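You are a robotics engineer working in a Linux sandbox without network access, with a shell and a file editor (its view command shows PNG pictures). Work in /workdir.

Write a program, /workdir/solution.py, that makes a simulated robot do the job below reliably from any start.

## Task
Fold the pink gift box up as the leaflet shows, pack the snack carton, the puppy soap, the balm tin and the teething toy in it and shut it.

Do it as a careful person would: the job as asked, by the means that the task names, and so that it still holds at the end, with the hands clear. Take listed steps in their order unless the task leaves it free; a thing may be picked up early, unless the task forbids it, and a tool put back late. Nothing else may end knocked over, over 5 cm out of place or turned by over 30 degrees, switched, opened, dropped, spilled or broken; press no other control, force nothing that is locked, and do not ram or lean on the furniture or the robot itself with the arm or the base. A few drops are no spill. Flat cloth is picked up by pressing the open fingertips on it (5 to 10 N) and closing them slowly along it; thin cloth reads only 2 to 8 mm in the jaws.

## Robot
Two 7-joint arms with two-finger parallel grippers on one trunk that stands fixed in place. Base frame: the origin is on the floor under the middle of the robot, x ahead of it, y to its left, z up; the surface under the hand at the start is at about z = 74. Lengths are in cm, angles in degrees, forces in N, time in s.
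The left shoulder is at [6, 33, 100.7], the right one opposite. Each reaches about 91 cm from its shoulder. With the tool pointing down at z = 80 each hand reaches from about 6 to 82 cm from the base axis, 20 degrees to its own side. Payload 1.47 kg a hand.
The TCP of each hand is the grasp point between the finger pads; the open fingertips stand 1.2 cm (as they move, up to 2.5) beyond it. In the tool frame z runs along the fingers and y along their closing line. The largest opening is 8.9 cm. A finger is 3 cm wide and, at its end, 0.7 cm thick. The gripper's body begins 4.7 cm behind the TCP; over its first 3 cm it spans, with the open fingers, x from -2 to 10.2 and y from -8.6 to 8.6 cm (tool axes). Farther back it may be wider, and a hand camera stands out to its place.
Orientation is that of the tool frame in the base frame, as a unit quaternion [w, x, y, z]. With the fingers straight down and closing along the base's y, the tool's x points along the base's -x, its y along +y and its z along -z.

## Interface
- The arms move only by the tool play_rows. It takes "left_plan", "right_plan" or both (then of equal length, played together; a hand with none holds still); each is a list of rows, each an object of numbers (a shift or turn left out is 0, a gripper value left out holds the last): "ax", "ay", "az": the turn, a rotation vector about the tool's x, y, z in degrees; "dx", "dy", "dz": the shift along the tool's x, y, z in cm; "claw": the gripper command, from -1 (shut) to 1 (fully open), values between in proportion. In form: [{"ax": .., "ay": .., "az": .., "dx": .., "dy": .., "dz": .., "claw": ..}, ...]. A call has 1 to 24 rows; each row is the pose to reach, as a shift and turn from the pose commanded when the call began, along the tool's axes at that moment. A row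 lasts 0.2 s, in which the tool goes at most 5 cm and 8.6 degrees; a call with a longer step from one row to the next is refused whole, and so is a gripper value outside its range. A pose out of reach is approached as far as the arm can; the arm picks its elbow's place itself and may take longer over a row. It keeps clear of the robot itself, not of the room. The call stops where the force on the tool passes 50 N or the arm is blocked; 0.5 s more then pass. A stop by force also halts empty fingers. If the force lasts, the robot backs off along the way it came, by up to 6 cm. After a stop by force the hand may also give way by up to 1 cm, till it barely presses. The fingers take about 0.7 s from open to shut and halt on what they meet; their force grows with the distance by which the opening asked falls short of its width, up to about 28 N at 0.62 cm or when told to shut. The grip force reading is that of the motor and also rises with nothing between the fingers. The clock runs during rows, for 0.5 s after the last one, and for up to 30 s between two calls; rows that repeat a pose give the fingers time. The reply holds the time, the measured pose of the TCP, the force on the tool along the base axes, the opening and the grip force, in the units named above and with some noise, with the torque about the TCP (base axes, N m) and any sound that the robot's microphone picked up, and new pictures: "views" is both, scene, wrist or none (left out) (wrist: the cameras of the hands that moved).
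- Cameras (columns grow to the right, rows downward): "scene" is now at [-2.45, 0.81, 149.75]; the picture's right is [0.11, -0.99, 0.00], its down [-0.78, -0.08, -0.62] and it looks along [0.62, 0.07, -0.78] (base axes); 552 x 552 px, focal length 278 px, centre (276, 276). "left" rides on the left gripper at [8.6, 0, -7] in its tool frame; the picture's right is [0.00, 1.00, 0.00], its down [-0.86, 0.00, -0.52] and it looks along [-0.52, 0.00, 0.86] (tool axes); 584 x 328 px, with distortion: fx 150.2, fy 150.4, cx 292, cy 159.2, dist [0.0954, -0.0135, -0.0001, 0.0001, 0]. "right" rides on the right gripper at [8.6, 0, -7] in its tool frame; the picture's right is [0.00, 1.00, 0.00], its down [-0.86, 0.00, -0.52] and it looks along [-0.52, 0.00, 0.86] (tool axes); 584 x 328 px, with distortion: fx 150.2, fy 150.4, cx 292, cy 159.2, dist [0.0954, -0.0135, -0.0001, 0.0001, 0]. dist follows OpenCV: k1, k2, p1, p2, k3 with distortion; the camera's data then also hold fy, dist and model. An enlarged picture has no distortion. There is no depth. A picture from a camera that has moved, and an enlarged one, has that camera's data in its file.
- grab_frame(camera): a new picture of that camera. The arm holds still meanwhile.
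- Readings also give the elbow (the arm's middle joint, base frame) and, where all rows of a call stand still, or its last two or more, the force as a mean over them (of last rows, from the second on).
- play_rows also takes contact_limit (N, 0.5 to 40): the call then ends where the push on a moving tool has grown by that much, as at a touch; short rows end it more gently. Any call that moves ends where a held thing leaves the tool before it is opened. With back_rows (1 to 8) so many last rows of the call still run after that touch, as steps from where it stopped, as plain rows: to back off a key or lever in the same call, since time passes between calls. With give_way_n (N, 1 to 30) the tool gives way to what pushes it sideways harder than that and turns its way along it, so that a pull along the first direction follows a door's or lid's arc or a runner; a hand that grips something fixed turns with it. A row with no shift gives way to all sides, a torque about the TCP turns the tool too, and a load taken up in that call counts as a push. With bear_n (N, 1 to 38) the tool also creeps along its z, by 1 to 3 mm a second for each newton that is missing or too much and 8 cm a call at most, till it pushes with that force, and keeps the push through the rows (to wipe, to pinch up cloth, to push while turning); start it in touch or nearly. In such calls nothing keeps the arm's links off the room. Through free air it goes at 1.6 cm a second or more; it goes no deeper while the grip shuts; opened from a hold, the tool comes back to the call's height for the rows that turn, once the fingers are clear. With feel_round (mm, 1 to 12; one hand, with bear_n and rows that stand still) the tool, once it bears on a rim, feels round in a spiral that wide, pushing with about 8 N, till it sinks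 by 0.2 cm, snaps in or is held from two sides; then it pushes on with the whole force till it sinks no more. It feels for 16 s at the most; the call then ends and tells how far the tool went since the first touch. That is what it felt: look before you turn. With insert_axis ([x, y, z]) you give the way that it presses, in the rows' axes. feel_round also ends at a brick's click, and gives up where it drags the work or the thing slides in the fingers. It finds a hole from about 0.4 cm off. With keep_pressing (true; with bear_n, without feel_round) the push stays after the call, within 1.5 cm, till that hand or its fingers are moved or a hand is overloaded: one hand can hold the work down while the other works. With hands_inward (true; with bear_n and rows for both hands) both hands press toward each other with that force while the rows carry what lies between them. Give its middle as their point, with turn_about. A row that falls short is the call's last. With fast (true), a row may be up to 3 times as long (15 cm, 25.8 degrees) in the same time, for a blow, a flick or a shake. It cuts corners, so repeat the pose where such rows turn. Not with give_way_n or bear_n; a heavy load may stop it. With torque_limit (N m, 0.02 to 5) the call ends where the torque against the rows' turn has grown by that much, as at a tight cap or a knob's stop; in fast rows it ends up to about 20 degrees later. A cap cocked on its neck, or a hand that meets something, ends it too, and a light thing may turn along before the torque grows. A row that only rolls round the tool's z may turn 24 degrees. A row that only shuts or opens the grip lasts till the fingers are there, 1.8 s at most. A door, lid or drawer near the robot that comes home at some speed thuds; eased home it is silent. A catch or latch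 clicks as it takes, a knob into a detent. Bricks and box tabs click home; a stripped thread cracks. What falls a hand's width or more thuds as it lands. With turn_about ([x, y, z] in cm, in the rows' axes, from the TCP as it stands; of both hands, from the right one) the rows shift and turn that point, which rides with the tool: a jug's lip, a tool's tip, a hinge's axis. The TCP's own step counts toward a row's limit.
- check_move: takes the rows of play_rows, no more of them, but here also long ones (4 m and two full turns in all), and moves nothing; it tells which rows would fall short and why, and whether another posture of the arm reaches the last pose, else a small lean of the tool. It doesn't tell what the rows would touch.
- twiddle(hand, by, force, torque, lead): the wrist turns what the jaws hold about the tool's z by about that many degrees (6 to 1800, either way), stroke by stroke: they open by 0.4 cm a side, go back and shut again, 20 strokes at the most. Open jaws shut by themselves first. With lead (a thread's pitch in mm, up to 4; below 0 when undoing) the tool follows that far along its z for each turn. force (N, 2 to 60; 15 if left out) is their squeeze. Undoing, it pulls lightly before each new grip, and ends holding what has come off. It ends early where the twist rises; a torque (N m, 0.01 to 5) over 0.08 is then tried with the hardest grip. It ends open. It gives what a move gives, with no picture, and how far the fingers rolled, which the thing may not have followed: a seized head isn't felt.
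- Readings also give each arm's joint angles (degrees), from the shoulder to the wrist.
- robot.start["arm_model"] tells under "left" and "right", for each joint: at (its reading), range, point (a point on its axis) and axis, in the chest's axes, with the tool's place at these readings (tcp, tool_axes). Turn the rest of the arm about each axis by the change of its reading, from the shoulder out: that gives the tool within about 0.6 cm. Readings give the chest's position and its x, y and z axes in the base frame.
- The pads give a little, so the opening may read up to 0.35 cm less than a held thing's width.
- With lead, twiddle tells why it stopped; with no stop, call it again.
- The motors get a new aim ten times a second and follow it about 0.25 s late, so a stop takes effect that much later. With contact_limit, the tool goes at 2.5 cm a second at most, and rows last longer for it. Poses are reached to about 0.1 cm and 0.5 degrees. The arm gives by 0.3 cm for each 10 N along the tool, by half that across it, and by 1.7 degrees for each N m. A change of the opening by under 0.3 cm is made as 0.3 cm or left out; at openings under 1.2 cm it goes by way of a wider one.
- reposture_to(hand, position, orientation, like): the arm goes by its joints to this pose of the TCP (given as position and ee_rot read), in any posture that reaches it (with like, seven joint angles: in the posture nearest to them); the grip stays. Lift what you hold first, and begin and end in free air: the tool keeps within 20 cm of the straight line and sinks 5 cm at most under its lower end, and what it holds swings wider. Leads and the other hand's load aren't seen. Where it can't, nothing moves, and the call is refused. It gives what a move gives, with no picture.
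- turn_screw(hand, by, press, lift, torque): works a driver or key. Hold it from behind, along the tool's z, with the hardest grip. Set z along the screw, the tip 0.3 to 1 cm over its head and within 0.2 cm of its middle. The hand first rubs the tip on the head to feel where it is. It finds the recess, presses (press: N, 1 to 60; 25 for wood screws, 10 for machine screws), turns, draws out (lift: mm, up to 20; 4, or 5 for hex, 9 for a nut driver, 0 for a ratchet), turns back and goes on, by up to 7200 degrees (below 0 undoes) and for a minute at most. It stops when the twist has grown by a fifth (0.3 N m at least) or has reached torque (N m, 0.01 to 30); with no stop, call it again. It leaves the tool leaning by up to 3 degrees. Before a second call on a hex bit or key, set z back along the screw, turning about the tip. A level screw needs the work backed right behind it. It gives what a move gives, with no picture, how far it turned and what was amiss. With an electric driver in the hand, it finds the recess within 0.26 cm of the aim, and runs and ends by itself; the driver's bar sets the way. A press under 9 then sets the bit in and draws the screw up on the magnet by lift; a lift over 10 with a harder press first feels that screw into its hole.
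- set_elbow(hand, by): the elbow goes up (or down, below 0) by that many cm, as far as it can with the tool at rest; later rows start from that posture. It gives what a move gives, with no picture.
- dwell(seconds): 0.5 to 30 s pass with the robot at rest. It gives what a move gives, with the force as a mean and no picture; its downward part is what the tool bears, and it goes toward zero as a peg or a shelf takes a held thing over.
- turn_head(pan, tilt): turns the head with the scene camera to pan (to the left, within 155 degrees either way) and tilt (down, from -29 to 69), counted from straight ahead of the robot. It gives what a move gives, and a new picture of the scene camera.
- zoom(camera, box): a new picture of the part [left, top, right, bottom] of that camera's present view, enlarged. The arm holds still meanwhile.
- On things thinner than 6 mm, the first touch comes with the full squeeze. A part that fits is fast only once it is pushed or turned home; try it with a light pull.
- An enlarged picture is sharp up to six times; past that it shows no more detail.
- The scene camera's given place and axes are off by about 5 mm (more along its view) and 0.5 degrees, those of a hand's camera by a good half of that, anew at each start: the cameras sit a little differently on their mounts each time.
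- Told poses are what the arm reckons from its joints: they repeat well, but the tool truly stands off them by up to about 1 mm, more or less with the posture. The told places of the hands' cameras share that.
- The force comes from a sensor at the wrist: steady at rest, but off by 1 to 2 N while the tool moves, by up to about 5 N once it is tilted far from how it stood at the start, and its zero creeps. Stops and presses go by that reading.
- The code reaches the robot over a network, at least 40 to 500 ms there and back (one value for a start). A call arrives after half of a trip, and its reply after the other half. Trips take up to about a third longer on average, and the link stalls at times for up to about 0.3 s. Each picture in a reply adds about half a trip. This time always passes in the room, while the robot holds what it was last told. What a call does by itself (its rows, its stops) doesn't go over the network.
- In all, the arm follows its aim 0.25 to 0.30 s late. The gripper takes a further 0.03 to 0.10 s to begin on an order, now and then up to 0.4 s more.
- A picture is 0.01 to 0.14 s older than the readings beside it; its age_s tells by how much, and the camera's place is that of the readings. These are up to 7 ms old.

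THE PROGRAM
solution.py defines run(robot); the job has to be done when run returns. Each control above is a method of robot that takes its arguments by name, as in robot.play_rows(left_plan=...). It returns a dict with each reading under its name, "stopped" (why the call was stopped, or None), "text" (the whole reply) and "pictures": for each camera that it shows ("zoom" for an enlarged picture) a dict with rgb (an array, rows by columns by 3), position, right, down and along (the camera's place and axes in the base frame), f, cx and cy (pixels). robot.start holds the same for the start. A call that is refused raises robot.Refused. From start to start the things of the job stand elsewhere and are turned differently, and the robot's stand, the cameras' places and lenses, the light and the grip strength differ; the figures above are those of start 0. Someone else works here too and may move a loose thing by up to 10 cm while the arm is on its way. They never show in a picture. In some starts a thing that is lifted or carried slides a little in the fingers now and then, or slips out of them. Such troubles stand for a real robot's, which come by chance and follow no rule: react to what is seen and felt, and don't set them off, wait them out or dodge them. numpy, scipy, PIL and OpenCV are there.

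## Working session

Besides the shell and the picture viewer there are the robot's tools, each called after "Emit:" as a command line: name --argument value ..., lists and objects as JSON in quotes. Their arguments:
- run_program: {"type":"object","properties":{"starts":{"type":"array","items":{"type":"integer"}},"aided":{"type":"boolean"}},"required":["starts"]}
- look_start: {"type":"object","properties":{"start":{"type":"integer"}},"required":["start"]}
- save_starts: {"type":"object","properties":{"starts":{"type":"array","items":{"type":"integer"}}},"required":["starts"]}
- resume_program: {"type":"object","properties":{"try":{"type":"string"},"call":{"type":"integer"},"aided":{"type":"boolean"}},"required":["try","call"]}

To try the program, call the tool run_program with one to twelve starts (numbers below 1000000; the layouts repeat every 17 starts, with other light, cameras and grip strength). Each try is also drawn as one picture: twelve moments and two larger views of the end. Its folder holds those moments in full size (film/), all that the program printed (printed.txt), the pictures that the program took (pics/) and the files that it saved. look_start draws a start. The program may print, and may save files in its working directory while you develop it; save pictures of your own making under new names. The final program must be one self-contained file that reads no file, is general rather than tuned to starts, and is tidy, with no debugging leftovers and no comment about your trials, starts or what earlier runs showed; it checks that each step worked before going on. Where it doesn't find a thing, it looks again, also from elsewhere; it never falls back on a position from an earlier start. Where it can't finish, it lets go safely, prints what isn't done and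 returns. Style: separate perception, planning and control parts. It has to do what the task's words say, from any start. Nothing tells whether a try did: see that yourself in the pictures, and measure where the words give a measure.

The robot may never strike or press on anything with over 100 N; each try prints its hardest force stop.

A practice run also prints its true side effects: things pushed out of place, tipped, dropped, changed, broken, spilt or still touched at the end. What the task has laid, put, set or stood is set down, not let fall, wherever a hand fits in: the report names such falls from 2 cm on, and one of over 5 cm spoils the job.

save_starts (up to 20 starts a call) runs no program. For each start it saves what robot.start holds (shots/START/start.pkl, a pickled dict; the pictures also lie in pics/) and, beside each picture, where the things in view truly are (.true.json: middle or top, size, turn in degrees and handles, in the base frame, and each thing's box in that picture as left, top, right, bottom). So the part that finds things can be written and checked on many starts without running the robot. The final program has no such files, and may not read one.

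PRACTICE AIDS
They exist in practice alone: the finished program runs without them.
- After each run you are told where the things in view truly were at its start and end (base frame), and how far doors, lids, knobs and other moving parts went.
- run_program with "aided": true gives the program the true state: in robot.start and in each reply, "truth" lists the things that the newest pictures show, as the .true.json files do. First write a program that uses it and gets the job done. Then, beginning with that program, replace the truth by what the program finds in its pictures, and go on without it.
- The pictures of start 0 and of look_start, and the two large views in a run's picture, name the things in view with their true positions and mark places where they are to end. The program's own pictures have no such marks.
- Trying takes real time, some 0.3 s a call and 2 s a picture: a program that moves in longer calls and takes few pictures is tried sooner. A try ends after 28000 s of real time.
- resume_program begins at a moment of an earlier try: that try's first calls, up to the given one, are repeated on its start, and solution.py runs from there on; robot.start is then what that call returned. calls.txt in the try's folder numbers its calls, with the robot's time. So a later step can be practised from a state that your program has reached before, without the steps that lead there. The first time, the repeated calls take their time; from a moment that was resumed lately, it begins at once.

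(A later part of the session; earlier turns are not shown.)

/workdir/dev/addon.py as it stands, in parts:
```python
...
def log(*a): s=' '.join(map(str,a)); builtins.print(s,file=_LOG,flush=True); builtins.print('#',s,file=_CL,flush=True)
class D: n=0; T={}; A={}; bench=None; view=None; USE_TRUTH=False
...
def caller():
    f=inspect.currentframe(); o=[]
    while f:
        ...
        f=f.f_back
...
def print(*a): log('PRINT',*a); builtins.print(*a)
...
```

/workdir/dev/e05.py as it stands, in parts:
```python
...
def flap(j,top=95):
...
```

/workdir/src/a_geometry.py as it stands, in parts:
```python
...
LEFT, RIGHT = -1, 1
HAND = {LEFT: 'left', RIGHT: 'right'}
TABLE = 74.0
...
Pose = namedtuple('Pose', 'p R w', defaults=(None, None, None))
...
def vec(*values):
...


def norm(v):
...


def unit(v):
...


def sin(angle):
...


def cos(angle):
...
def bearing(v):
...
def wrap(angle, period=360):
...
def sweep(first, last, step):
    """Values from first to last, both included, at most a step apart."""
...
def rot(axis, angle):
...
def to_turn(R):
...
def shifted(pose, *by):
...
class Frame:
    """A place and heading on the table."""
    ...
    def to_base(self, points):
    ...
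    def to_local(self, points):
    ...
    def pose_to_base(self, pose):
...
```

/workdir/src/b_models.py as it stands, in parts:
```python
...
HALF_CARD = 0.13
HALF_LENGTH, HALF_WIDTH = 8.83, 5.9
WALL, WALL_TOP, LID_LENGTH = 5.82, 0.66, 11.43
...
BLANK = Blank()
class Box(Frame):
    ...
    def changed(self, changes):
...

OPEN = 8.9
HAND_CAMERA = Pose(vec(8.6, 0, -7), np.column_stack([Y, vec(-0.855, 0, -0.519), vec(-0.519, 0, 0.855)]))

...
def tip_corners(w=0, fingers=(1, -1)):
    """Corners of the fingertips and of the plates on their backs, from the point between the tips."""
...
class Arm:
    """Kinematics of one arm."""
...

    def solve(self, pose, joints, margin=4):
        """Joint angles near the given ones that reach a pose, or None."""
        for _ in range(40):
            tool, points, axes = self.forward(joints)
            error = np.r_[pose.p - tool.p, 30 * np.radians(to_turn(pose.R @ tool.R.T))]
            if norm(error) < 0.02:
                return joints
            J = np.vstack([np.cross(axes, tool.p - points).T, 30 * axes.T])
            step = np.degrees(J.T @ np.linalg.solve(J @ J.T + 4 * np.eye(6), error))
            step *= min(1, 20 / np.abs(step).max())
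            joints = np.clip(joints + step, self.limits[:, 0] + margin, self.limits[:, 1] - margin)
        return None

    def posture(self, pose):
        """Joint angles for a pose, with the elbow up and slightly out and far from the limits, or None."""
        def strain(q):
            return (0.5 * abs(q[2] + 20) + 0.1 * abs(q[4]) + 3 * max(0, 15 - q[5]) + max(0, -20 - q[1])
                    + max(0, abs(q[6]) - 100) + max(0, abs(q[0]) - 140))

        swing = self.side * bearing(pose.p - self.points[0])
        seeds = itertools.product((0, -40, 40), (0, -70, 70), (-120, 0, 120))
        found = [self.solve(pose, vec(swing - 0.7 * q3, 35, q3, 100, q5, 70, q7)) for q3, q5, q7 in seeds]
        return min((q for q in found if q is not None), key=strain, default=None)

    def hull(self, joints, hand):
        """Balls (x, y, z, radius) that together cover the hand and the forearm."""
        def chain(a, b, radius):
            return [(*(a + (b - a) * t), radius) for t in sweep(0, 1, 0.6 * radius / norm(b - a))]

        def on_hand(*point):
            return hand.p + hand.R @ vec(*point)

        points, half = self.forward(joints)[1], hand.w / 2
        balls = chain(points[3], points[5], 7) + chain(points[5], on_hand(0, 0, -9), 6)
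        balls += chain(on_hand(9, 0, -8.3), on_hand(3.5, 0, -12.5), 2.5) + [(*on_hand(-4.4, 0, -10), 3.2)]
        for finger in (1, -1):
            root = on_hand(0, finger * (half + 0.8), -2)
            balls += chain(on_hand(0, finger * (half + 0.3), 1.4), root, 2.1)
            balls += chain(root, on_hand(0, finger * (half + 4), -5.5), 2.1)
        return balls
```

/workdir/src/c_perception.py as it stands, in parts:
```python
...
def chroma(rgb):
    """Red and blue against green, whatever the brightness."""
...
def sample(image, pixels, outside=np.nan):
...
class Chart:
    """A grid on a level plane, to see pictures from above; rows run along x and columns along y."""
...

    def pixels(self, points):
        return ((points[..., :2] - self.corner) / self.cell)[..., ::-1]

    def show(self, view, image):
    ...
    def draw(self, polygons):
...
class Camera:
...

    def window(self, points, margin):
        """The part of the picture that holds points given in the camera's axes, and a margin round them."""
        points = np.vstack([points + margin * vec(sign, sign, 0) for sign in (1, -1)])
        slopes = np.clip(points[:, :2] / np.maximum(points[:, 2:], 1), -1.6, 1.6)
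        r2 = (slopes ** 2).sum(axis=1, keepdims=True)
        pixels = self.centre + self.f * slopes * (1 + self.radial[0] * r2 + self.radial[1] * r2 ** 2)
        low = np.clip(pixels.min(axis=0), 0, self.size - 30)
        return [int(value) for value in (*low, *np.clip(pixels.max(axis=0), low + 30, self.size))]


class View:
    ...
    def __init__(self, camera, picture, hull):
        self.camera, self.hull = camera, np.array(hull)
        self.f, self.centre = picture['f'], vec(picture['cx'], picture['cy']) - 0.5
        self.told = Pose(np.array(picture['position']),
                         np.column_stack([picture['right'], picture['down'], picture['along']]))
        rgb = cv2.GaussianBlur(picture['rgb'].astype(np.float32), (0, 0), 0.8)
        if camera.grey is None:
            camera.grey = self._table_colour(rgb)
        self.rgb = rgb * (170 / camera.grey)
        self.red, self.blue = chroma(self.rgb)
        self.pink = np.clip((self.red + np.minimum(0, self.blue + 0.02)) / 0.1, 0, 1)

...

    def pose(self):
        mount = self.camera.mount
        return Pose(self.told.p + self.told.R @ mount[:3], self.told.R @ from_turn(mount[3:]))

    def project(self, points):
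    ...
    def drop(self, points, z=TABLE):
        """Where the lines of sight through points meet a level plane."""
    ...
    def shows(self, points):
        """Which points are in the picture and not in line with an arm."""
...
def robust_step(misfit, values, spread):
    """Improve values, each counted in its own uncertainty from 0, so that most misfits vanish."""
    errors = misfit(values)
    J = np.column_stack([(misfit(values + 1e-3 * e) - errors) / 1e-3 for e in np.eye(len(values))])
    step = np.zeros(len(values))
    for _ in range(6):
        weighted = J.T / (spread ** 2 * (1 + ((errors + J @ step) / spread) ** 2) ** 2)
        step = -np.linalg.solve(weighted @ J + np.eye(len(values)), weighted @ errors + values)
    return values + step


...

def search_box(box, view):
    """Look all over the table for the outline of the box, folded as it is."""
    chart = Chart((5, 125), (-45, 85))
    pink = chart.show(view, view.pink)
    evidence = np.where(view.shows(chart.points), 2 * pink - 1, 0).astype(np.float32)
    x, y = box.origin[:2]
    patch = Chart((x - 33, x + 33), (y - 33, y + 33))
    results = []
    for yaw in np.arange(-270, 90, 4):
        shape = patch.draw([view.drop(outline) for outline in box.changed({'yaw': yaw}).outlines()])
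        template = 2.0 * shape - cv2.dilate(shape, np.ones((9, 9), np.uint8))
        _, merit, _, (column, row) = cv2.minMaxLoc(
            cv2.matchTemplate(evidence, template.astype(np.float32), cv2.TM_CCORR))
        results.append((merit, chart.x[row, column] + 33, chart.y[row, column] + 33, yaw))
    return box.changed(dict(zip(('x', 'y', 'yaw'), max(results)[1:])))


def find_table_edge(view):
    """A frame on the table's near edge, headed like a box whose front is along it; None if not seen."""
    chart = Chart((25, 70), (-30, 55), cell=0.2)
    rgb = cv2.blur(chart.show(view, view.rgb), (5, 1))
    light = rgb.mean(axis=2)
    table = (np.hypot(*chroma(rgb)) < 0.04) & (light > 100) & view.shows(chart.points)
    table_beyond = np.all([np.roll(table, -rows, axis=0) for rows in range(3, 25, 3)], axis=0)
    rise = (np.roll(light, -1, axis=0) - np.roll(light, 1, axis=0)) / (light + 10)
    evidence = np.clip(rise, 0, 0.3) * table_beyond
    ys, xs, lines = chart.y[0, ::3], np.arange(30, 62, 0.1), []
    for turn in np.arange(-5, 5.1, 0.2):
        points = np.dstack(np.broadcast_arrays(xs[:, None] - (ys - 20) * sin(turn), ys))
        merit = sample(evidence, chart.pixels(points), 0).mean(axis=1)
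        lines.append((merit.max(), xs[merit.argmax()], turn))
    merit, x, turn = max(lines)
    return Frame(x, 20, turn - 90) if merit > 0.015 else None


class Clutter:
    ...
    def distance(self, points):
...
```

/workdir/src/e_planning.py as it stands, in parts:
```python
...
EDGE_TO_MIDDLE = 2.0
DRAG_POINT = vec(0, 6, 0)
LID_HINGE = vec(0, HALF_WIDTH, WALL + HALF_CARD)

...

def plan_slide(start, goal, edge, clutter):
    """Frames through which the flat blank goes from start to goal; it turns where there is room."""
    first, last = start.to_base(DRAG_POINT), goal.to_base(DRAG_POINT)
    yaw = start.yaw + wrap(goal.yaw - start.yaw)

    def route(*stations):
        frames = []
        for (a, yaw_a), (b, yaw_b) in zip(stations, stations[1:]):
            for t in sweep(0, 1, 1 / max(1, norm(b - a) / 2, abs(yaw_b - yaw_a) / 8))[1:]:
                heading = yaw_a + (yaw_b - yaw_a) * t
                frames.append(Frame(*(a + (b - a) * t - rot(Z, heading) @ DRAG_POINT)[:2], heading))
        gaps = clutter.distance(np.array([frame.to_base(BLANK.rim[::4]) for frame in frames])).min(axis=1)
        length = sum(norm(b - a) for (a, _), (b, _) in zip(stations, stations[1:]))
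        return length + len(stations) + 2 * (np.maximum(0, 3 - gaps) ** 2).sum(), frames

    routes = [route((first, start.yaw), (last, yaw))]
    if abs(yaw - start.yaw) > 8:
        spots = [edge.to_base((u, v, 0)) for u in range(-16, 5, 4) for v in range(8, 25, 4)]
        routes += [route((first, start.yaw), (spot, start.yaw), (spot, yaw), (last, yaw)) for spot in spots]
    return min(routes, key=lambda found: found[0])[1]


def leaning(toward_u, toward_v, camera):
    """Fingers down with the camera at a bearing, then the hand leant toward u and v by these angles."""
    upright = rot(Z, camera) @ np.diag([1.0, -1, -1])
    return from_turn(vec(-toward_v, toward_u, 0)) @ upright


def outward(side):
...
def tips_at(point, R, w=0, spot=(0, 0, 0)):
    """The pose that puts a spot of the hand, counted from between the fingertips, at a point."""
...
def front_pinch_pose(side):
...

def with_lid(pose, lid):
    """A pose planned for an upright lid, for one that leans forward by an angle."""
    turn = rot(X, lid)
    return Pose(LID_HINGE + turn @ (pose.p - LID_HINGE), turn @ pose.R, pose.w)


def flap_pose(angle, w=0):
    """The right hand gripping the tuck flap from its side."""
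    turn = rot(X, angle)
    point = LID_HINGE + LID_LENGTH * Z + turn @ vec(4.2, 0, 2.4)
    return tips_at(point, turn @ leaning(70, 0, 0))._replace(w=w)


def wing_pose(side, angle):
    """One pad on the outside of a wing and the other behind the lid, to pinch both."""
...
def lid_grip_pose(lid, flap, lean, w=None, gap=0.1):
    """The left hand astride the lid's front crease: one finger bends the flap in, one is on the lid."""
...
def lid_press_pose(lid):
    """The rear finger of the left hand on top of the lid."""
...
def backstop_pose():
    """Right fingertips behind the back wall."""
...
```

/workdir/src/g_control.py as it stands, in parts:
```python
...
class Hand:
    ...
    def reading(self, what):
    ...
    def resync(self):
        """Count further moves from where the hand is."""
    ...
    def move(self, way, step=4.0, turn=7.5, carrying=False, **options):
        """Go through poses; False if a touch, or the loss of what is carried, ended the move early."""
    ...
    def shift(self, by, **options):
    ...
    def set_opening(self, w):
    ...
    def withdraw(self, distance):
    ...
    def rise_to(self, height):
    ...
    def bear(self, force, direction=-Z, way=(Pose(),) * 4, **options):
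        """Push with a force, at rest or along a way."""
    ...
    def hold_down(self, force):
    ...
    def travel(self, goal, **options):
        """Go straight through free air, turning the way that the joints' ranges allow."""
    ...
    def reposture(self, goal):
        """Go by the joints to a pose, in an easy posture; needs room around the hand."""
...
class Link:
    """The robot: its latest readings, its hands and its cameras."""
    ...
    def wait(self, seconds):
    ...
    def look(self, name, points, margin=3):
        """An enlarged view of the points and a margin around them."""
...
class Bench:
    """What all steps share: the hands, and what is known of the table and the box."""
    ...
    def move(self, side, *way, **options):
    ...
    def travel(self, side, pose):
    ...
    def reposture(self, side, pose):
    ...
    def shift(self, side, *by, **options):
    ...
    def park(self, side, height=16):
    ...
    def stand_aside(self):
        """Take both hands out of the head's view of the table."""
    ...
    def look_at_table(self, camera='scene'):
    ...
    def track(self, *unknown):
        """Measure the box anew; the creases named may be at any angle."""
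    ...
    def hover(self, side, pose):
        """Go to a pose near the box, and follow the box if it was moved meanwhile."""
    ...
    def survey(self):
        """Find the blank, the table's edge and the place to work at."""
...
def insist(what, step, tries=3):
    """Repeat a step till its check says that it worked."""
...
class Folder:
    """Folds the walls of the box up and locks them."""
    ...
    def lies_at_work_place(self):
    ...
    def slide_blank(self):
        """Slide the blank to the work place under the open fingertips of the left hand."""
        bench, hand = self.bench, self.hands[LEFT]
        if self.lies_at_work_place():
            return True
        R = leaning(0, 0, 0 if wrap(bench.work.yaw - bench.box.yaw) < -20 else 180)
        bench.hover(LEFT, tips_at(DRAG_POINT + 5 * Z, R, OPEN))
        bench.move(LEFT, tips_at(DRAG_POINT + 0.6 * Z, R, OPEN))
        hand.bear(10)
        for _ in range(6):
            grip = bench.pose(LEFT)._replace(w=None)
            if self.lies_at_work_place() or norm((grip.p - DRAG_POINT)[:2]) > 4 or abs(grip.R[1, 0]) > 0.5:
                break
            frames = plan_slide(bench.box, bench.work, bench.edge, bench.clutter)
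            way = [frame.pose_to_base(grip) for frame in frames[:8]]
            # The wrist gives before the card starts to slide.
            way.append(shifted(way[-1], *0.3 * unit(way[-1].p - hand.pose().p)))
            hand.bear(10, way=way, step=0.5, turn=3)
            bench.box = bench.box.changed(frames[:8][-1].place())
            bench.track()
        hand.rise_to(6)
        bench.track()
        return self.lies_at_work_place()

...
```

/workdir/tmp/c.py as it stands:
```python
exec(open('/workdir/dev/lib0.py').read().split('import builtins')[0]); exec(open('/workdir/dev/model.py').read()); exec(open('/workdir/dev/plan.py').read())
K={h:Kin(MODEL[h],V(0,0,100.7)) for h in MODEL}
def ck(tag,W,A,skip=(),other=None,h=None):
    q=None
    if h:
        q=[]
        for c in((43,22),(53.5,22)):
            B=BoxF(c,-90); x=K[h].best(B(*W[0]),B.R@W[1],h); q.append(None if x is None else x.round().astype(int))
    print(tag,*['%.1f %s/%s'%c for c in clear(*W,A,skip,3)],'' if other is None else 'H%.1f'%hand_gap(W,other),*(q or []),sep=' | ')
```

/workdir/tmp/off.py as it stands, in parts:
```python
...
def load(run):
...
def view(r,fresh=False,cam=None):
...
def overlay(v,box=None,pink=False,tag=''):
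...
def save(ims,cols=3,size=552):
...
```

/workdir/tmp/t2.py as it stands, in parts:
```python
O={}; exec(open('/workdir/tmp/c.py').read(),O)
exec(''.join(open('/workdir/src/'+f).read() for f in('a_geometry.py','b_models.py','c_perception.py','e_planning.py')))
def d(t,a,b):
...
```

```bash
cd /workdir/src; python3 - <<'E'
s=open('b_models.py').read()
s=s.replace('''OPEN = 8.9
''','''# Goods are prisms over convex parts. Their colour is a range of red and of blue against green.
Good = namedtuple('Good', 'name parts height red blue labelled')
Sighting = namedtuple('Sighting', 'frame on')
SURFACES = {'table': TABLE, 'board': TABLE + 0.8, 'box': TABLE + 2 * HALF_CARD}


def oblong(length, width):
    return np.array([(1, 1), (-1, 1), (-1, -1), (1, -1)]) * (length / 2, width / 2)


def disc(radius, centre=(0, 0)):
    return np.array([(cos(angle), sin(angle)) for angle in range(0, 360, 15)]) * radius + centre


CARTON = Good('snack carton', [oblong(7, 4.2)], 2.0, (0.17, 1), (-1, -0.24), True)
SOAP = Good('puppy soap', [oblong(6, 4)], 1.9, (-1, -0.09), (-1, 0), True)
TIN = Good('balm tin', [disc(2.2)], 1.8, (-1, 0), (0.09, 1), True)
TOY = Good('teething toy', [oblong(5.5, 1.5), *(disc(0.75, knob) for knob in oblong(5.5, 1.4))], 1.8,
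           (0, 0.17), (-1, -0.47), False)

OPEN = 8.9
''')
open('b_models.py','w').write(s)

s=open('c_perception.py').read()
a=s.index("        if camera.grey is None:"); b=s.index("    def pose(self):")
s=s[:a]+'''        camera.balance(Chart((50, 85), (-35, 55), cell=1).show(self, rgb).reshape(-1, 3))
        self.rgb = rgb * (170 / camera.grey)
        r, g, b = np.moveaxis(self.rgb, -1, 0)
        self.pink = np.clip((r - g + np.minimum(0, b - g + 3)) / 36, 0, 1.2)

'''+s[b:]
s=s.replace('''    def window(self, points, margin):''','''    def balance(self, colours):
        """Take the table's colour from the greyest of these, if there are enough."""
        colours = colours[colours.min(axis=1) > 70]
        vividness = np.hypot(*chroma(colours if self.grey is None else colours * (170 / self.grey)))
        grey = colours[vividness <= (np.percentile(vividness, 35) if self.grey is None else 0.025)]
        if len(grey) > 200 or self.grey is None:
            self.grey = np.median(grey, axis=0)

    def window(self, points, margin):''')
a=s.index("def search_box"); b=s.index("def find_table_edge")
s=s[:a]+'''def match_outline(view, image, chart, centre, radius, yaws, outlines):
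    """Slide and turn a shape that stands at centre over a chart, till it covers what is positive in image.

    Gives how well it does (1 at best) and its place.
    """
    shown = view.shows(chart.points)
    evidence = np.where(shown, chart.show(view, image), 0).astype(np.float32)
    patch = Chart.around(centre, radius, chart.cell)
    rim, results = np.ones([2 * round(0.07 * radius / chart.cell) + 1] * 2, np.uint8), []
    for yaw in yaws:
        shape = patch.draw(outlines(yaw))
        template = (2.0 * shape - cv2.dilate(shape, rim)).astype(np.float32)
        _, merit, _, (column, row) = cv2.minMaxLoc(cv2.matchTemplate(evidence, template, cv2.TM_CCORR))
        results.append((merit, np.abs(template).sum(), chart.x[row, column], chart.y[row, column], yaw))
    merit, area, x, y, yaw = max(results)
    return merit / max(area, 1), Frame(x + radius, y + radius, yaw, centre[2])


def search_box(box, view):
    """Look all over the table for the outline of the box, folded as it is."""
    def outlines(yaw):
        return [view.drop(outline) for outline in box.changed({'yaw': yaw}).outlines()]

    chart = Chart((0, 130), (-50, 90))
    _, found = match_outline(view, 2 * view.pink - 1, chart, box.origin, 35, range(-270, 90, 4), outlines)
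    return box.changed(found.place())


def surface_around(view, point):
    """What a thing lies on, by the colour next to it."""
    ring = point + np.column_stack([disc(4), np.zeros(24)])
    red, blue = (sample(image, view.project(ring)) for image in chroma(view.rgb))
    votes = {'table': np.hypot(red, blue) < 0.04, 'board': (red > 0) & (blue < -0.1),
             'box': (red > 0.06) & (blue > -0.04)}
    return max(votes, key=lambda name: votes[name].sum())


def find_good(good, view, chart):
    """Find a good within a chart by its colour, and fit its outline; None if it isn't there."""
    red, blue = chroma(view.rgb)
    own = ((red > good.red[0]) & (red < good.red[1]) & (blue > good.blue[0]) & (blue < good.blue[1])
           & (view.rgb.max(axis=2) > 45)).astype(np.float32)
    paler = (red * np.mean(good.red) >= -0.01) & (blue > -0.07 - 0.9 * np.maximum(red, 0) - 2 * (red < -0.02))
    label = good.labelled & paler & (view.pink < 0.5) & (view.rgb.max(axis=2) > 110)
    image = np.maximum(2 * own - 1, np.where(label, 0.4, -1)).astype(np.float32)

    def fit(place, reach, cell, yaws):
        def outlines(yaw):
            frame = Frame(*place.origin[:2], yaw, place.origin[2])
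            prisms = [frame.to_base([(*corner, z) for corner in part for z in (0, good.height)])
                      for part in good.parts]
            return [cv2.convexHull(view.drop(prism, frame.origin[2])[:, :2].astype(np.float32))[:, 0]
                    for prism in prisms]

        return match_outline(view, image, Chart.around(place.origin, 6.5 + reach, cell), place.origin, 6.5,
                             yaws, outlines)

    density = cv2.GaussianBlur(chart.show(view, own) * view.shows(chart.points), (0, 0), 2 / chart.cell)
    candidates = []
    while density.max() > 0.06 and len(candidates) < 4:
        peak = chart.points.reshape(-1, 3)[density.argmax()]
        density[norm(chart.points - peak) < 7] = 0
        candidates.append(fit(Frame(*peak[:2], 0, SURFACES['board']), 3, 0.2, range(0, 180, 10)))
    if not candidates:
        return None
    _, place = max(candidates, key=lambda candidate: candidate[0])
    on = surface_around(view, place.origin)
    place = Frame(*view.drop(place.origin, SURFACES[on])[:2], place.yaw, SURFACES[on])
    merit, place = fit(place, 1, 0.07, place.yaw + np.arange(-10.5, 11, 1.5))
    return Sighting(place, on) if merit > 0.35 else None


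'''+s[b:]
s=s.replace('''    def pixels(self, points):
        return ((points''','''    @classmethod
    def around(cls, point, radius, cell):
        x, y, z = point
        return cls((x - radius, x + radius), (y - radius, y + radius), z, cell)

    def pixels(self, points):
        return ((points''')
open('c_perception.py','w').write(s)

s=open('e_planning.py').read()
a=s.index("def plan_slide"); b=s.index("def leaning")
s=s[:a]+'''def plan_slide(start, goal, edge, clutter):
    """The next place on the blank's way to the goal, round the clutter.

    Under two fingertips the blank only turns while it also slides, so a wide turn needs a detour.
    """
    first, last, turn = start.to_base(DRAG_POINT), goal.to_base(DRAG_POINT), wrap(goal.yaw - start.yaw)

    def frame(point, turned):
        return Frame(*(point - rot(Z, start.yaw + turned) @ DRAG_POINT)[:2], start.yaw + turned)

    def route(spot, rate):
        out, back = norm(spot - first), norm(last - spot)
        midway = np.clip(turn * out / (out + back + 1e-6), -rate * out, rate * out)
        final = midway + np.clip(turn - midway, -TURN_PER_CM * back, TURN_PER_CM * back)
        frames = [frame(first + (spot - first) * t, midway * t) for t in (0.25, 0.5, 0.75, 1)]
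        frames += [frame(spot + (last - spot) * t, midway + (final - midway) * t) for t in (0.3, 0.6, 0.9)]
        gaps = clutter.distance(np.array([each.to_base(BLANK.rim[::4]) for each in frames])).min(axis=1)
        cost = (out + 1.1 * back + 3 * max(0, abs(turn - final) - 0.5)
                + 8 * (np.maximum(0, 2.5 - gaps) ** 2).sum())
        part = min(1, 12 / (out + 1e-6))
        return cost, frame(first + (spot - first) * part, midway * part)

    spots = [edge.to_base((u, v, 0)) for u in range(-12, 5, 4) for v in range(8, 21, 4)]
    routes = [route(spot, rate) for spot in spots if norm(spot - first) > 3 for rate in (TURN_PER_CM, 0)]
    return min(routes + [route(last, TURN_PER_CM)], key=lambda found: found[0])[1]


'''+s[b:]
s=s.replace("DRAG_POINT = vec(0, 6, 0)\n","DRAG_POINT, TURN_PER_CM = vec(0, 6, 0), 1.5\n")
a=s.index("def with_lid"); b=s.index("def flap_pose")
s=s[:a]+'''def with_lid(box, pose):
    """A pose planned for an upright lid, moved to where the lid stands."""
    turn = rot(X, box['back'] + box['lid'] - 90)
    hinge = vec(0, HALF_WIDTH + WALL * cos(box['back']), LID_HINGE[2])
    return Pose(hinge + turn @ (pose.p - LID_HINGE), turn @ pose.R, pose.w)


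'''+s[b:]
s+='''# Where each good lies in the box: one layer, clear of the lid's wings and flap. The jaws close along u,
# at the bearing 'across' in the good's own frame (None: any), and roll away from the nearer side wall.
Slot = namedtuple('Slot', 'good u v across width roll')
SLOTS = (Slot(CARTON, 3.3, 1.9, 90, 4.2, -7), Slot(SOAP, -3.2, 3.4, 0, 6, 9),
         Slot(TIN, -3.9, -1.2, None, 4.4, 11), Slot(TOY, 2.8, -3.5, 0, 7, -9))
GRIP_PITCH, GRIP_HEIGHT = 25, 0.95


def grip_pose(camera, w, pitch=GRIP_PITCH, roll=0):
    """The hand round a good, in the good's frame; it leans toward its camera, away from the open lid."""
    return tips_at(GRIP_HEIGHT * Z, rot(Z, camera) @ rot(-X, roll) @ leaning(pitch, 0, 0), w)


def plan_grip(slot, place, arm):
    """The most regular grip on a good that the arm reaches, also from above it; None if there is none."""
    if slot.across is None:
        cameras = [bearing(arm.points[0] - place.origin) - 30 - place.yaw]
    else:
        cameras = [slot.across + 90, slot.across - 90]

    def oddness(choice):
        camera, twist, pitch, roll = choice
        away = wrap(place.yaw + camera - bearing(place.origin - arm.points[0]))
        return abs(twist) + 0.5 * abs(pitch - GRIP_PITCH) + 1.5 * abs(roll) + 0.01 * abs(away - 130)

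    choices = itertools.product(cameras, (0, -8, 8), (GRIP_PITCH, 15, 35), (0, -7, 7, -14, 14))
    for camera, twist, pitch, roll in sorted(choices, key=oddness):
        grip = place.pose_to_base(grip_pose(camera + twist, slot.width, pitch, roll))
        grip = shifted(grip, 0, 0, (slot.width / 2 + 1) * abs(sin(roll)) + max(0, pitch - GRIP_PITCH) / 50)
        if all(arm.reaches(shifted(grip, 0, 0, height)) for height in (7, 0)):
            return grip
    return None


def laying_pose(slot):
    """The hand with a good whose lower edge just touches the floor of the box."""
    height = 2 * HALF_CARD + slot.width / 2 * abs(sin(slot.roll))
    return shifted(grip_pose(-90, slot.width, roll=slot.roll), slot.u, slot.v, height)


'''
open('e_planning.py','w').write(s)
s=open('b_models.py').read()
a=s.index("    def posture(self, pose):"); b=s.index("    def hull(self")
s=s[:a]+'''    def _solutions(self, pose, elbows, wrists, margin):
        swing = self.side * bearing(pose.p - self.points[0])
        for q3, q5, q7 in itertools.product(elbows, wrists, (-120, 0, 120)):
            joints = self.solve(pose, vec(swing - 0.7 * q3, 35, q3, 100, q5, 70, q7), margin)
            if joints is not None:
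                yield joints

    def reaches(self, pose):
        """Whether the arm gets to a pose with its elbow up and with play left in the wrist."""
        return any(abs(q[2]) < 40 and abs(q[6]) < 170 for q in self._solutions(pose, (-10,), (0,), 0))

    def posture(self, pose):
        """Joint angles for a pose, with the elbow up and slightly out and far from the limits, or None."""
        def strain(q):
            return (0.5 * abs(q[2] + 20) + 0.1 * abs(q[4]) + 3 * max(0, 15 - q[5]) + max(0, -20 - q[1])
                    + max(0, abs(q[6]) - 100) + max(0, abs(q[0]) - 140))

        return min(self._solutions(pose, (0, -40, 40), (0, -70, 70), 4), key=strain, default=None)

'''+s[b:]
s=s.replace("def solve(self, pose, joints, margin=4):","def solve(self, pose, joints, margin):")
open('b_models.py','w').write(s)
E
cd ..; cat > tmp/t3.py <<'E'
O={}; exec(open('/workdir/tmp/c.py').read(),O)
exec(open('/workdir/tmp/off.py').read())
A={n:90 for n in O['PANELS'] if n not in('lid','flap','wingR','wingL','base')}
arm=Arm(1,O['MODEL']['right'],vec(0,0,100.7))
for s in SLOTS:
    w=laying_pose(s); O['ck'](s.good.name,(w.p,w.R,s.width+.7),A); print('   ',[arm.reaches(Frame(x,y,-90).pose_to_base(shifted(w,0,0,z))) for x,y in((49,23),(59.5,16),(59.5,19)) for z in(0,8)])
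L=load('038_start12'); ims=[]
_m=match_outline
def match_outline(*a):
    global M; r=_m(*a); M=r[0]; return r
for n in(78,80,83,85,87):
    v=view(L[n]); im=overlay(v,tag=n)
    for s in SLOTS:
        t=L[87]['truth'][s.good.name]; t0=time.time(); M=0; g=find_good(s.good,v,Chart((42,95),(-45,30),75.8))
        if g:
            print(n,s.good.name,g.on,g.frame.origin[:2]-t['centre'][:2],wrap(g.frame.yaw-t['yaw'],180),'m %.2f'%M,'%.2f s'%(time.time()-t0))
            for part in s.good.parts:
                for z in(0,s.good.height): cv2.polylines(im,[np.round(v.project(g.frame.to_base([(*c,z) for c in part]))*8).astype(np.int32)],True,(255,0,255),1,cv2.LINE_AA,3)
    ims.append(im if n!=80 else im[120:430])
save(ims[1:],2,800)
E
python3 tmp/t3.py
```

```text
snack carton | 0.3 pad+1/base | 0.5 link-1/topR | 0.5 link-1/innerR | 
    [True, True, True, True, True, True]
puppy soap | 0.3 pad-1/base | 0.4 plate+1/innerL | 0.4 link+1/innerL | 
    [True, True, True, True, True, True]
balm tin | 0.1 body/front | 0.2 pad-1/base | 0.5 link+1/topL | 
    [True, True, True, True, True, True]
teething toy | -0.1 plate+1/front | -0.1 plate-1/front | -0.1 link+1/front | 
    [True, True, True, True, True, True]
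78 puppy soap board [0.35 0.11] 0.0 m 0.56 0.10 s
80 puppy soap board [0.12 0.22] 0.0 m 0.65 0.08 s
83 snack carton board [-0.12  0.15] 1.0 m 0.41 0.07 s
83 puppy soap board [ 0.19 -0.08] 0.0 m 0.60 0.07 s
83 balm tin board [0.08 0.05] -59.0 m 0.61 0.07 s
83 teething toy board [-0.22  0.25] 1.5 m 0.69 0.11 s
85 snack carton board [0.01 0.12] -0.5 m 0.41 0.07 s
85 balm tin board [0.11 0.08] -48.5 m 0.40 0.07 s
87 teething toy board [-0.08  0.18] 0.5 m 0.77 0.08 s
```

View /workdir/tmp/a.png

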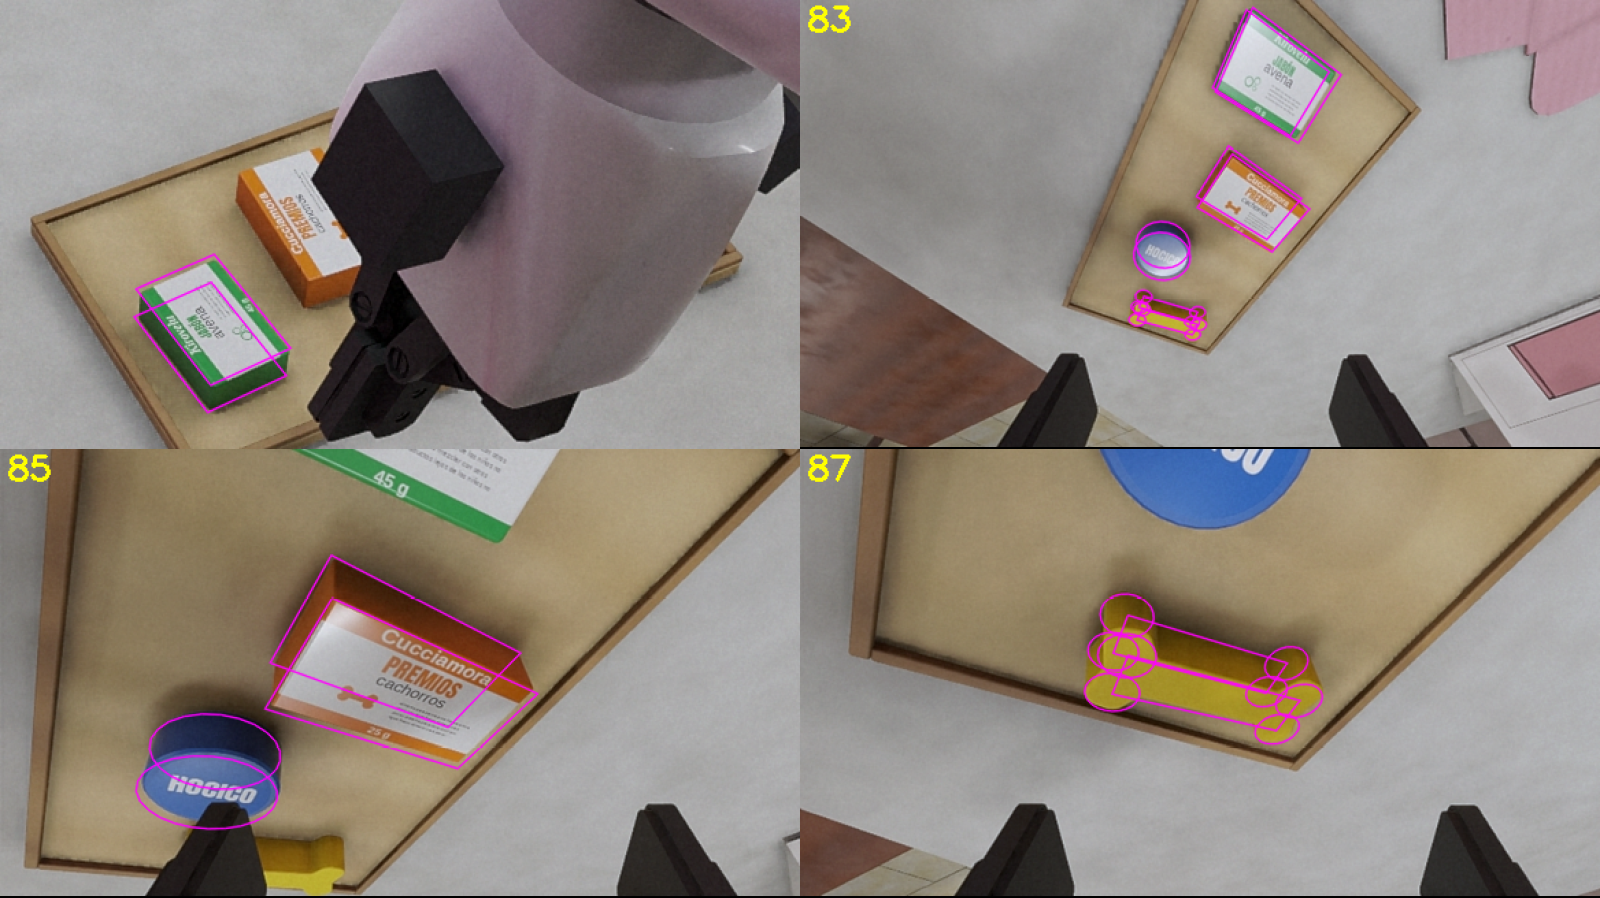

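```bash
cd /workdir/src; python3 - <<'E'
s=open('e_planning.py').read()
a=s.index("# Where each good lies in the box")
s=s[:a]+'''# Where each good lies in the box: one layer, clear of the lid's wings and flap. The jaws close along u,
# at the bearing 'across' in the good's own frame (None: any). The hand pitches toward its camera, away
# from the open lid, and rolls away from the nearer side wall.
Slot = namedtuple('Slot', 'good u v across width pitch roll')
SLOTS = (Slot(CARTON, 3.3, 1.9, 90, 4.2, 22, -7), Slot(SOAP, -3.2, 3.4, 0, 6, 25, 10),
         Slot(TIN, -3.9, -1.2, None, 4.4, 14, 12), Slot(TOY, 2.7, -3.45, 0, 7, 5, -9))


def grip_pose(camera, w, pitch, roll):
    """The hand round a good that touches the ground at the origin."""
    R = rot(Z, camera) @ rot(X, roll) @ leaning(pitch, 0, 0)
    return tips_at((0.45 - (tip_corners(w) @ R[2]).min()) * Z, R, w)


def laying_pose(slot):
    return shifted(grip_pose(-90, slot.width, slot.pitch, slot.roll), slot.u, slot.v, 2 * HALF_CARD)


def plan_grip(slot, place, arm):
    """The most regular grip on a good that the arm reaches, also from above it; None if there is none."""
    reach = bearing(place.origin - arm.points[0]) - place.yaw
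    cameras = [reach + 150] if slot.across is None else [slot.across + 90, slot.across - 90]

    def oddness(choice):
        camera, twist, pitch, roll = choice
        return abs(twist) + 0.5 * abs(pitch) + 1.5 * abs(roll) + 0.01 * abs(wrap(camera - reach) - 130)

    choices = itertools.product(cameras, (0, -8, 8), (0, -10, 10, 20, 28), (0, -7, 7, -14, 14))
    for camera, twist, pitch, roll in sorted(choices, key=oddness):
        grip = place.pose_to_base(grip_pose(camera + twist, slot.width, slot.pitch + pitch, roll))
        if all(arm.reaches(shifted(grip, 0, 0, height)) for height in (7, 0)):
            return grip
    return None


def plan_carry(start, point, heading, arm):
    """A way that keeps a good level: to a point, then round to a heading as the wrist's range allows."""
    def reach(p):
        return bearing(p - arm.points[0])

    now = bearing(np.cross(Z, start.R[:, 1]))
    swing = reach(point) - reach(start.p)
    turn = wrap(heading - reach(point)) - wrap(now - reach(start.p))
    return [Pose(point, rot(Z, swing + angle) @ start.R) for angle in sweep(0, turn, 30)]


'''
open('e_planning.py','w').write(s)
s=open('c_perception.py').read()
s=s.replace("np.where(label, 0.4, -1)","np.where(label, 0.5, -1)").replace("merit > 0.35","merit > 0.25")
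open('c_perception.py','w').write(s)

s=open('g_control.py').read()
a=s.index("        for _ in range(6):\n            grip = bench.pose(LEFT)"); b=s.index("        hand.rise_to(6)\n        bench.track()")
s=s[:a]+'''        for _ in range(8):
            grip, start = bench.pose(LEFT)._replace(w=None), hand.pose()
            if (self.lies_at_work_place() or norm((grip.p - DRAG_POINT)[:2]) > 4 or abs(grip.R[1, 0]) > 0.5
                    or abs(hand.reading('joint angles')[6]) > 140):
                break
            place = plan_slide(bench.box, bench.work, bench.edge, bench.clutter)
            # The wrist gives before the card starts to slide, and the fingertips creep on it.
            leg, turn = place.to_base(grip.p) - start.p, place.yaw - bench.box.yaw
            goal = Pose(start.p + 1.08 * leg + 0.3 * unit(leg), rot(Z, 1.2 * turn) @ start.R)
            hand.bear(10, way=[goal, goal], step=0.6)
            bench.box = bench.box.changed(place.place())
            bench.track()
'''+s[b:]
s=s.rstrip()+'''
        left.shift(bench.box.R @ vec(2, 7, 0), step=1)
        bench.box = bench.box.changed(dict(zip('xy', bench.box.to_base((2, 7, 0)))))
        left.set_opening(3)
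        for side in (RIGHT, LEFT):
            self.hands[side].withdraw(6)
            bench.shift(side, side * 12, -2, 2)
            bench.park(side)
        bench.track()


class Packer:
    """Lays the goods into the open box with the right hand."""

    def __init__(self, bench):
        self.bench, self.hand, self.link = bench, bench.hands[RIGHT], bench.link

    def search(self, good):
        """Look for a good from the hand, then from the head."""
        bench = self.bench
        near = bench.edge.origin[0]
        chart = Chart((near, near + 50), (-50, 55), TABLE + 1.5)
        self.hand.rise_to(22)
        self.hand.travel(Pose(vec(near + 8, -14, TABLE + 24), leaning(-25, 0, 165), OPEN))
        found = find_good(good, self.link.look('right', chart.points[::20, :120:20].reshape(-1, 3)), chart)
        if found is None:
            bench.stand_aside()
            found = find_good(good, bench.look_at_table(), chart)
        return found

    def approach(self, slot, found):
        """Go above a good till it is seen where it was thought to be; gives the grip on it, or None."""
        for attempt in range(5):
            grip = plan_grip(slot, found.frame, self.hand.arm)
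            if grip is None:
                return None
            above = shifted(grip, 0, 0, 7)._replace(w=OPEN)
            if attempt and norm(above.p - self.hand.pose().p) < 0.6:
                return grip
            if norm(to_turn(above.R.T @ self.hand.aim.R)) > 30:
                self.hand.rise_to(18)
                self.hand.travel(shifted(above, 0, 0, 7))
            self.hand.travel(above)
            middle = found.frame.origin + Z
            found = find_good(slot.good, self.link.look('right', middle[None], 10), Chart.around(middle, 15, 0.5))
            if found is None:
                return None
        return None

    def holds(self):
        return self.hand.reading('gripper_force') > 6

    def pick(self, slot, grip):
        hand, wide = self.hand, min(OPEN, slot.width + 1.6)
        hand.move([shifted(grip, 0, 0, 2.8)._replace(w=wide)])
        if hand.move([grip._replace(w=wide)], step=0.4, contact_limit=4):
            w = hand.set_opening(slot.width - 0.35)
            if self.holds() and abs(w - slot.width) < 0.45 and hand.shift(2.8 * Z, step=1, carrying=True):
                return True
        hand.set_opening(wide)
        return False

    def lay(self, slot):
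        """Carry a good low to the side of the box, lift it over the wall and set it down."""
        bench, hand, goal = self.bench, self.hand, laying_pose(slot)._replace(w=None)
        beside = vec(*bench.box.to_base((28, -2, 0))[:2], max(hand.aim.p[2], TABLE + 6.3))
        way = plan_carry(hand.aim, beside, bench.box.yaw - 90, hand.arm)
        if not (hand.move(way, step=2, turn=6, carrying=True) and self.holds()):
            return
        hand.resync()
        bench.track()
        near = goal._replace(p=vec(17, -2, goal.p[2]))
        if not (bench.move(RIGHT, shifted(near, 0, 0, 4), shifted(near, -2, 0, 7), shifted(goal, 0, -0.3, 7),
                           step=2, carrying=True) and self.holds()):
            return
        bench.move(RIGHT, shifted(goal, 0, -0.3, 0.8), shifted(goal, 0, 0, 0.5), shifted(goal, 0, 0, -0.15),
                   step=0.3, contact_limit=2, carrying=True)
        hand.move([Pose(w=w) for w in sweep(slot.width, slot.width + 0.7, 0.35)])
        bench.shift(RIGHT, -np.sign(slot.u) * 0.3, 0, 3, step=1)
        hand.rise_to(12)

    def is_packed(self, good):
        bench = self.bench
        self.hand.rise_to(14)
        bench.travel(RIGHT, Pose(vec(1, -1, 16), leaning(0, -10, -90), OPEN))
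        middle = bench.box.to_base(1.3 * Z)
        found = find_good(good, self.link.look('right', middle[None], 9), Chart.around(middle, 8, 0.5))
        return found is not None and (np.abs(bench.box.to_local(found.frame.origin)[:2]) < (7, 5)).all()

    def pack(self, slot):
        found = self.search(slot.good)
        grip = found and self.approach(slot, found)
        if grip and self.pick(slot, grip):
            self.lay(slot)
        return self.is_packed(slot.good)

    def run(self):
        for slot in SLOTS:
            insist(f'pack the {slot.good.name}', lambda: self.pack(slot), 5)
        self.bench.shift(RIGHT, 20, -3, 0)
        self.bench.park(RIGHT)


class Closer:
    """Folds the lid's wings and tuck flap, and shuts the lid with them inside."""

    def __init__(self, bench):
        self.bench, self.hands, self.wait = bench, bench.hands, bench.link.wait

    def pinch_front(self, side):
        """Hold the box down by its front wall."""
        bench, pose = self.bench, front_pinch_pose(side)
        bench.reposture(side, shifted(pose, side * 10, -1, 9))
        bench.hover(side, shifted(pose, 0, 0, 5))
        bench.move(side, pose)
        self.hands[side].set_opening(0)
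        self.hands[side].hold_down(15)
        bench.track()

    def release_front(self, side):
        self.hands[side].set_opening(front_pinch_pose(side).w)
        self.hands[side].withdraw(6)

    def fold_wing(self, side):
        bench, name = self.bench, f'{HAND[side]} wing'
        first = max(0, bench.box[name] - 20)

        def pose(angle):
            return with_lid(bench.box, wing_pose(side, angle))

        astride = shifted(pose(first), 0, 3.2 * (first < 20), 0)
        bench.reposture(side, shifted(astride, side * 5, 0, 7))
        bench.move(side, astride)
        bench.move(side, *map(pose, sweep(first, 154, 7)), step=0.5)
        bench.move(side, pose(178), pose(178))
        self.wait(6)
        bench.move(side, *map(pose, (150, 130, 110, 95, 80)), shifted(pose(80), side * 10, 0, 6))
        bench.box = bench.box.changed({name: 100})
        return bench.track(name)[name] > 92

    def fold_flap(self):
        bench = self.bench
        first = bench.box['flap']

        def pose(angle, w=0):
            return with_lid(bench.box, flap_pose(angle, w))

        bench.reposture(RIGHT, shifted(pose(first, 3), 14, 0, 3))
        bench.move(RIGHT, pose(first, 3), step=2)
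        self.hands[RIGHT].set_opening(0)
        bench.move(RIGHT, *map(pose, sweep(first, 95, 5)))
        bench.move(RIGHT, *map(pose, sweep(95, 55, 7)))
        self.hands[RIGHT].set_opening(3)
        bench.shift(RIGHT, 13, 0, 2)
        bench.box = bench.box.changed({'flap': 48})
        return bench.track('flap')['flap'] > 35

    def shut_lid(self):
        """Bend the flap in while the lid comes down, so that it enters behind the front wall."""
        bench, left = self.bench, self.hands[LEFT]
        left.rise_to(27)
        bench.move(LEFT, shifted(lid_grip_pose(0, 50, 0, 0), 0, 0, 3))
        bench.move(LEFT, *(lid_grip_pose(*station) for station in (
            (0, 50, 0, 0), (3, 70, 0, 0), (5, 85, 0, 0), (5, 85, 0, 5), (15, 86, 0, 5), (30, 88, 0),
            (40, 92, 8), (48, 100, 14))), step=0.55)
        bench.move(LEFT, *(lid_grip_pose(50, flap, 17, gap=0.3) for flap in (110, 118, 122)), step=0.3)
        bench.move(LEFT, *(lid_grip_pose(lid, 122, 18, gap=0.3) for lid in (56, 62, 69)),
                   step=0.3, contact_limit=8)
        for lid in (73, 83, 91):
            bench.move(LEFT, lid_press_pose(lid), step=0.3, contact_limit=12)
        self.wait(5)
        left.withdraw(8)
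        bench.shift(LEFT, -20, 0, 4)
        bench.box = bench.box.changed({'lid': 90, 'flap': 90})
        return bench.track('lid')['lid'] > 80

    def run(self):
        bench = self.bench
        self.pinch_front(RIGHT)
        insist('fold the left wing', lambda: self.fold_wing(LEFT))
        self.release_front(RIGHT)
        bench.shift(RIGHT, 12, 0, 2)
        self.pinch_front(LEFT)
        insist('fold the tuck flap', self.fold_flap)
        insist('fold the right wing', lambda: self.fold_wing(RIGHT))
        bench.reposture(RIGHT, shifted(backstop_pose(), 14, 2, 10))
        bench.move(RIGHT, shifted(backstop_pose(), 0, 1.5, 0))
        bench.move(RIGHT, backstop_pose(), step=0.5)
        self.release_front(LEFT)
        bench.track()
        insist('shut the lid', self.shut_lid, 1)
        bench.shift(RIGHT, 10, 2, 5)
        bench.park(RIGHT)


'''
open('g_control.py','w').write(s)
E
cd ..; sed -i '/^L=load/,$d' tmp/t3.py; python3 tmp/t3.py
cat >> dev/addon.py <<'E'
_fg0=find_good
def find_good(good,view,chart):
    g=_fg0(good,view,chart); t=D.T.get(good.name)
    log(D.n,caller(),good.name.split()[1],*([g.on,D.bench.box.to_local(g.frame.origin)[:2]]+(['e',g.frame.origin[:2]-t['centre'][:2],'%.0f'%wrap(g.frame.yaw-t['yaw'],180)] if t else []) if g else ['NOT FOUND']))
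    return g
_holds0=Packer.holds
def _holds(self): builtins.print('   grip',self.hand.reading('gripper_force'),self.hand.pose().w,file=_CL); return _holds0(self)
Packer.holds=_holds
E
cat > dev/x1.py <<'E'
@guarded
def run(robot):
    b=Bench(Link(robot)); b.survey(); Folder(b).run(); Packer(b).run(); Closer(b).run()
E
cat > tmp/lg <<'E'
#!/bin/bash
# lg run [from-line-pattern]
grep -v -e "left the tool" -e '^  ' -e '^$' /workdir/runs/$1/log.txt | cut -c1-${CUT:-140} | sed 's/slide_blank/sb/; s/stopped in row/row/; s/ (the readings are from after the stop)//'
E
chmod +x tmp/lg; ./mk x1
```

```text
snack carton | -0.1 link-1/topR | -0.1 link-1/innerR | -0.0 link-1/outerR | 
    [True, True, True, True, True, True]
puppy soap | -0.1 plate+1/innerL | -0.1 link+1/innerL | -0.1 link+1/outerL | 
    [False, False, False, False, False, False]
balm tin | -0.1 link+1/outerL | -0.1 plate+1/fearL | -0.1 plate+1/innerL | 
    [False, False, False, False, False, False]
teething toy | -0.1 plate-1/fearR | -0.1 plate-1/innerR | -0.1 link-1/outerR | 
    [True, True, True, True, True, True]
1700 solution.py
```

```bash
cd /workdir; sed -i 's/rot(Z, camera) @ rot(X, roll)/rot(Z, camera) @ rot(-X, roll)/' src/e_planning.py; python3 tmp/t3.py; ./mk x1
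```

```text
snack carton | 0.5 pad+1/base | 0.6 link-1/topR | 0.6 link-1/innerR | 
    [True, True, True, True, True, True]
puppy soap | 0.4 plate+1/innerL | 0.5 pad-1/base | 0.6 link+1/topL | 
    [True, True, True, True, True, True]
balm tin | 0.5 pad-1/base | 0.6 plate+1/innerL | 0.9 plate+1/fearL | 
    [True, True, True, True, True, True]
teething toy | 0.5 pad+1/front | 0.5 plate-1/innerR | 0.5 pad-1/front | 
    [True, True, True, True, True, True]
1700 solution.py
```

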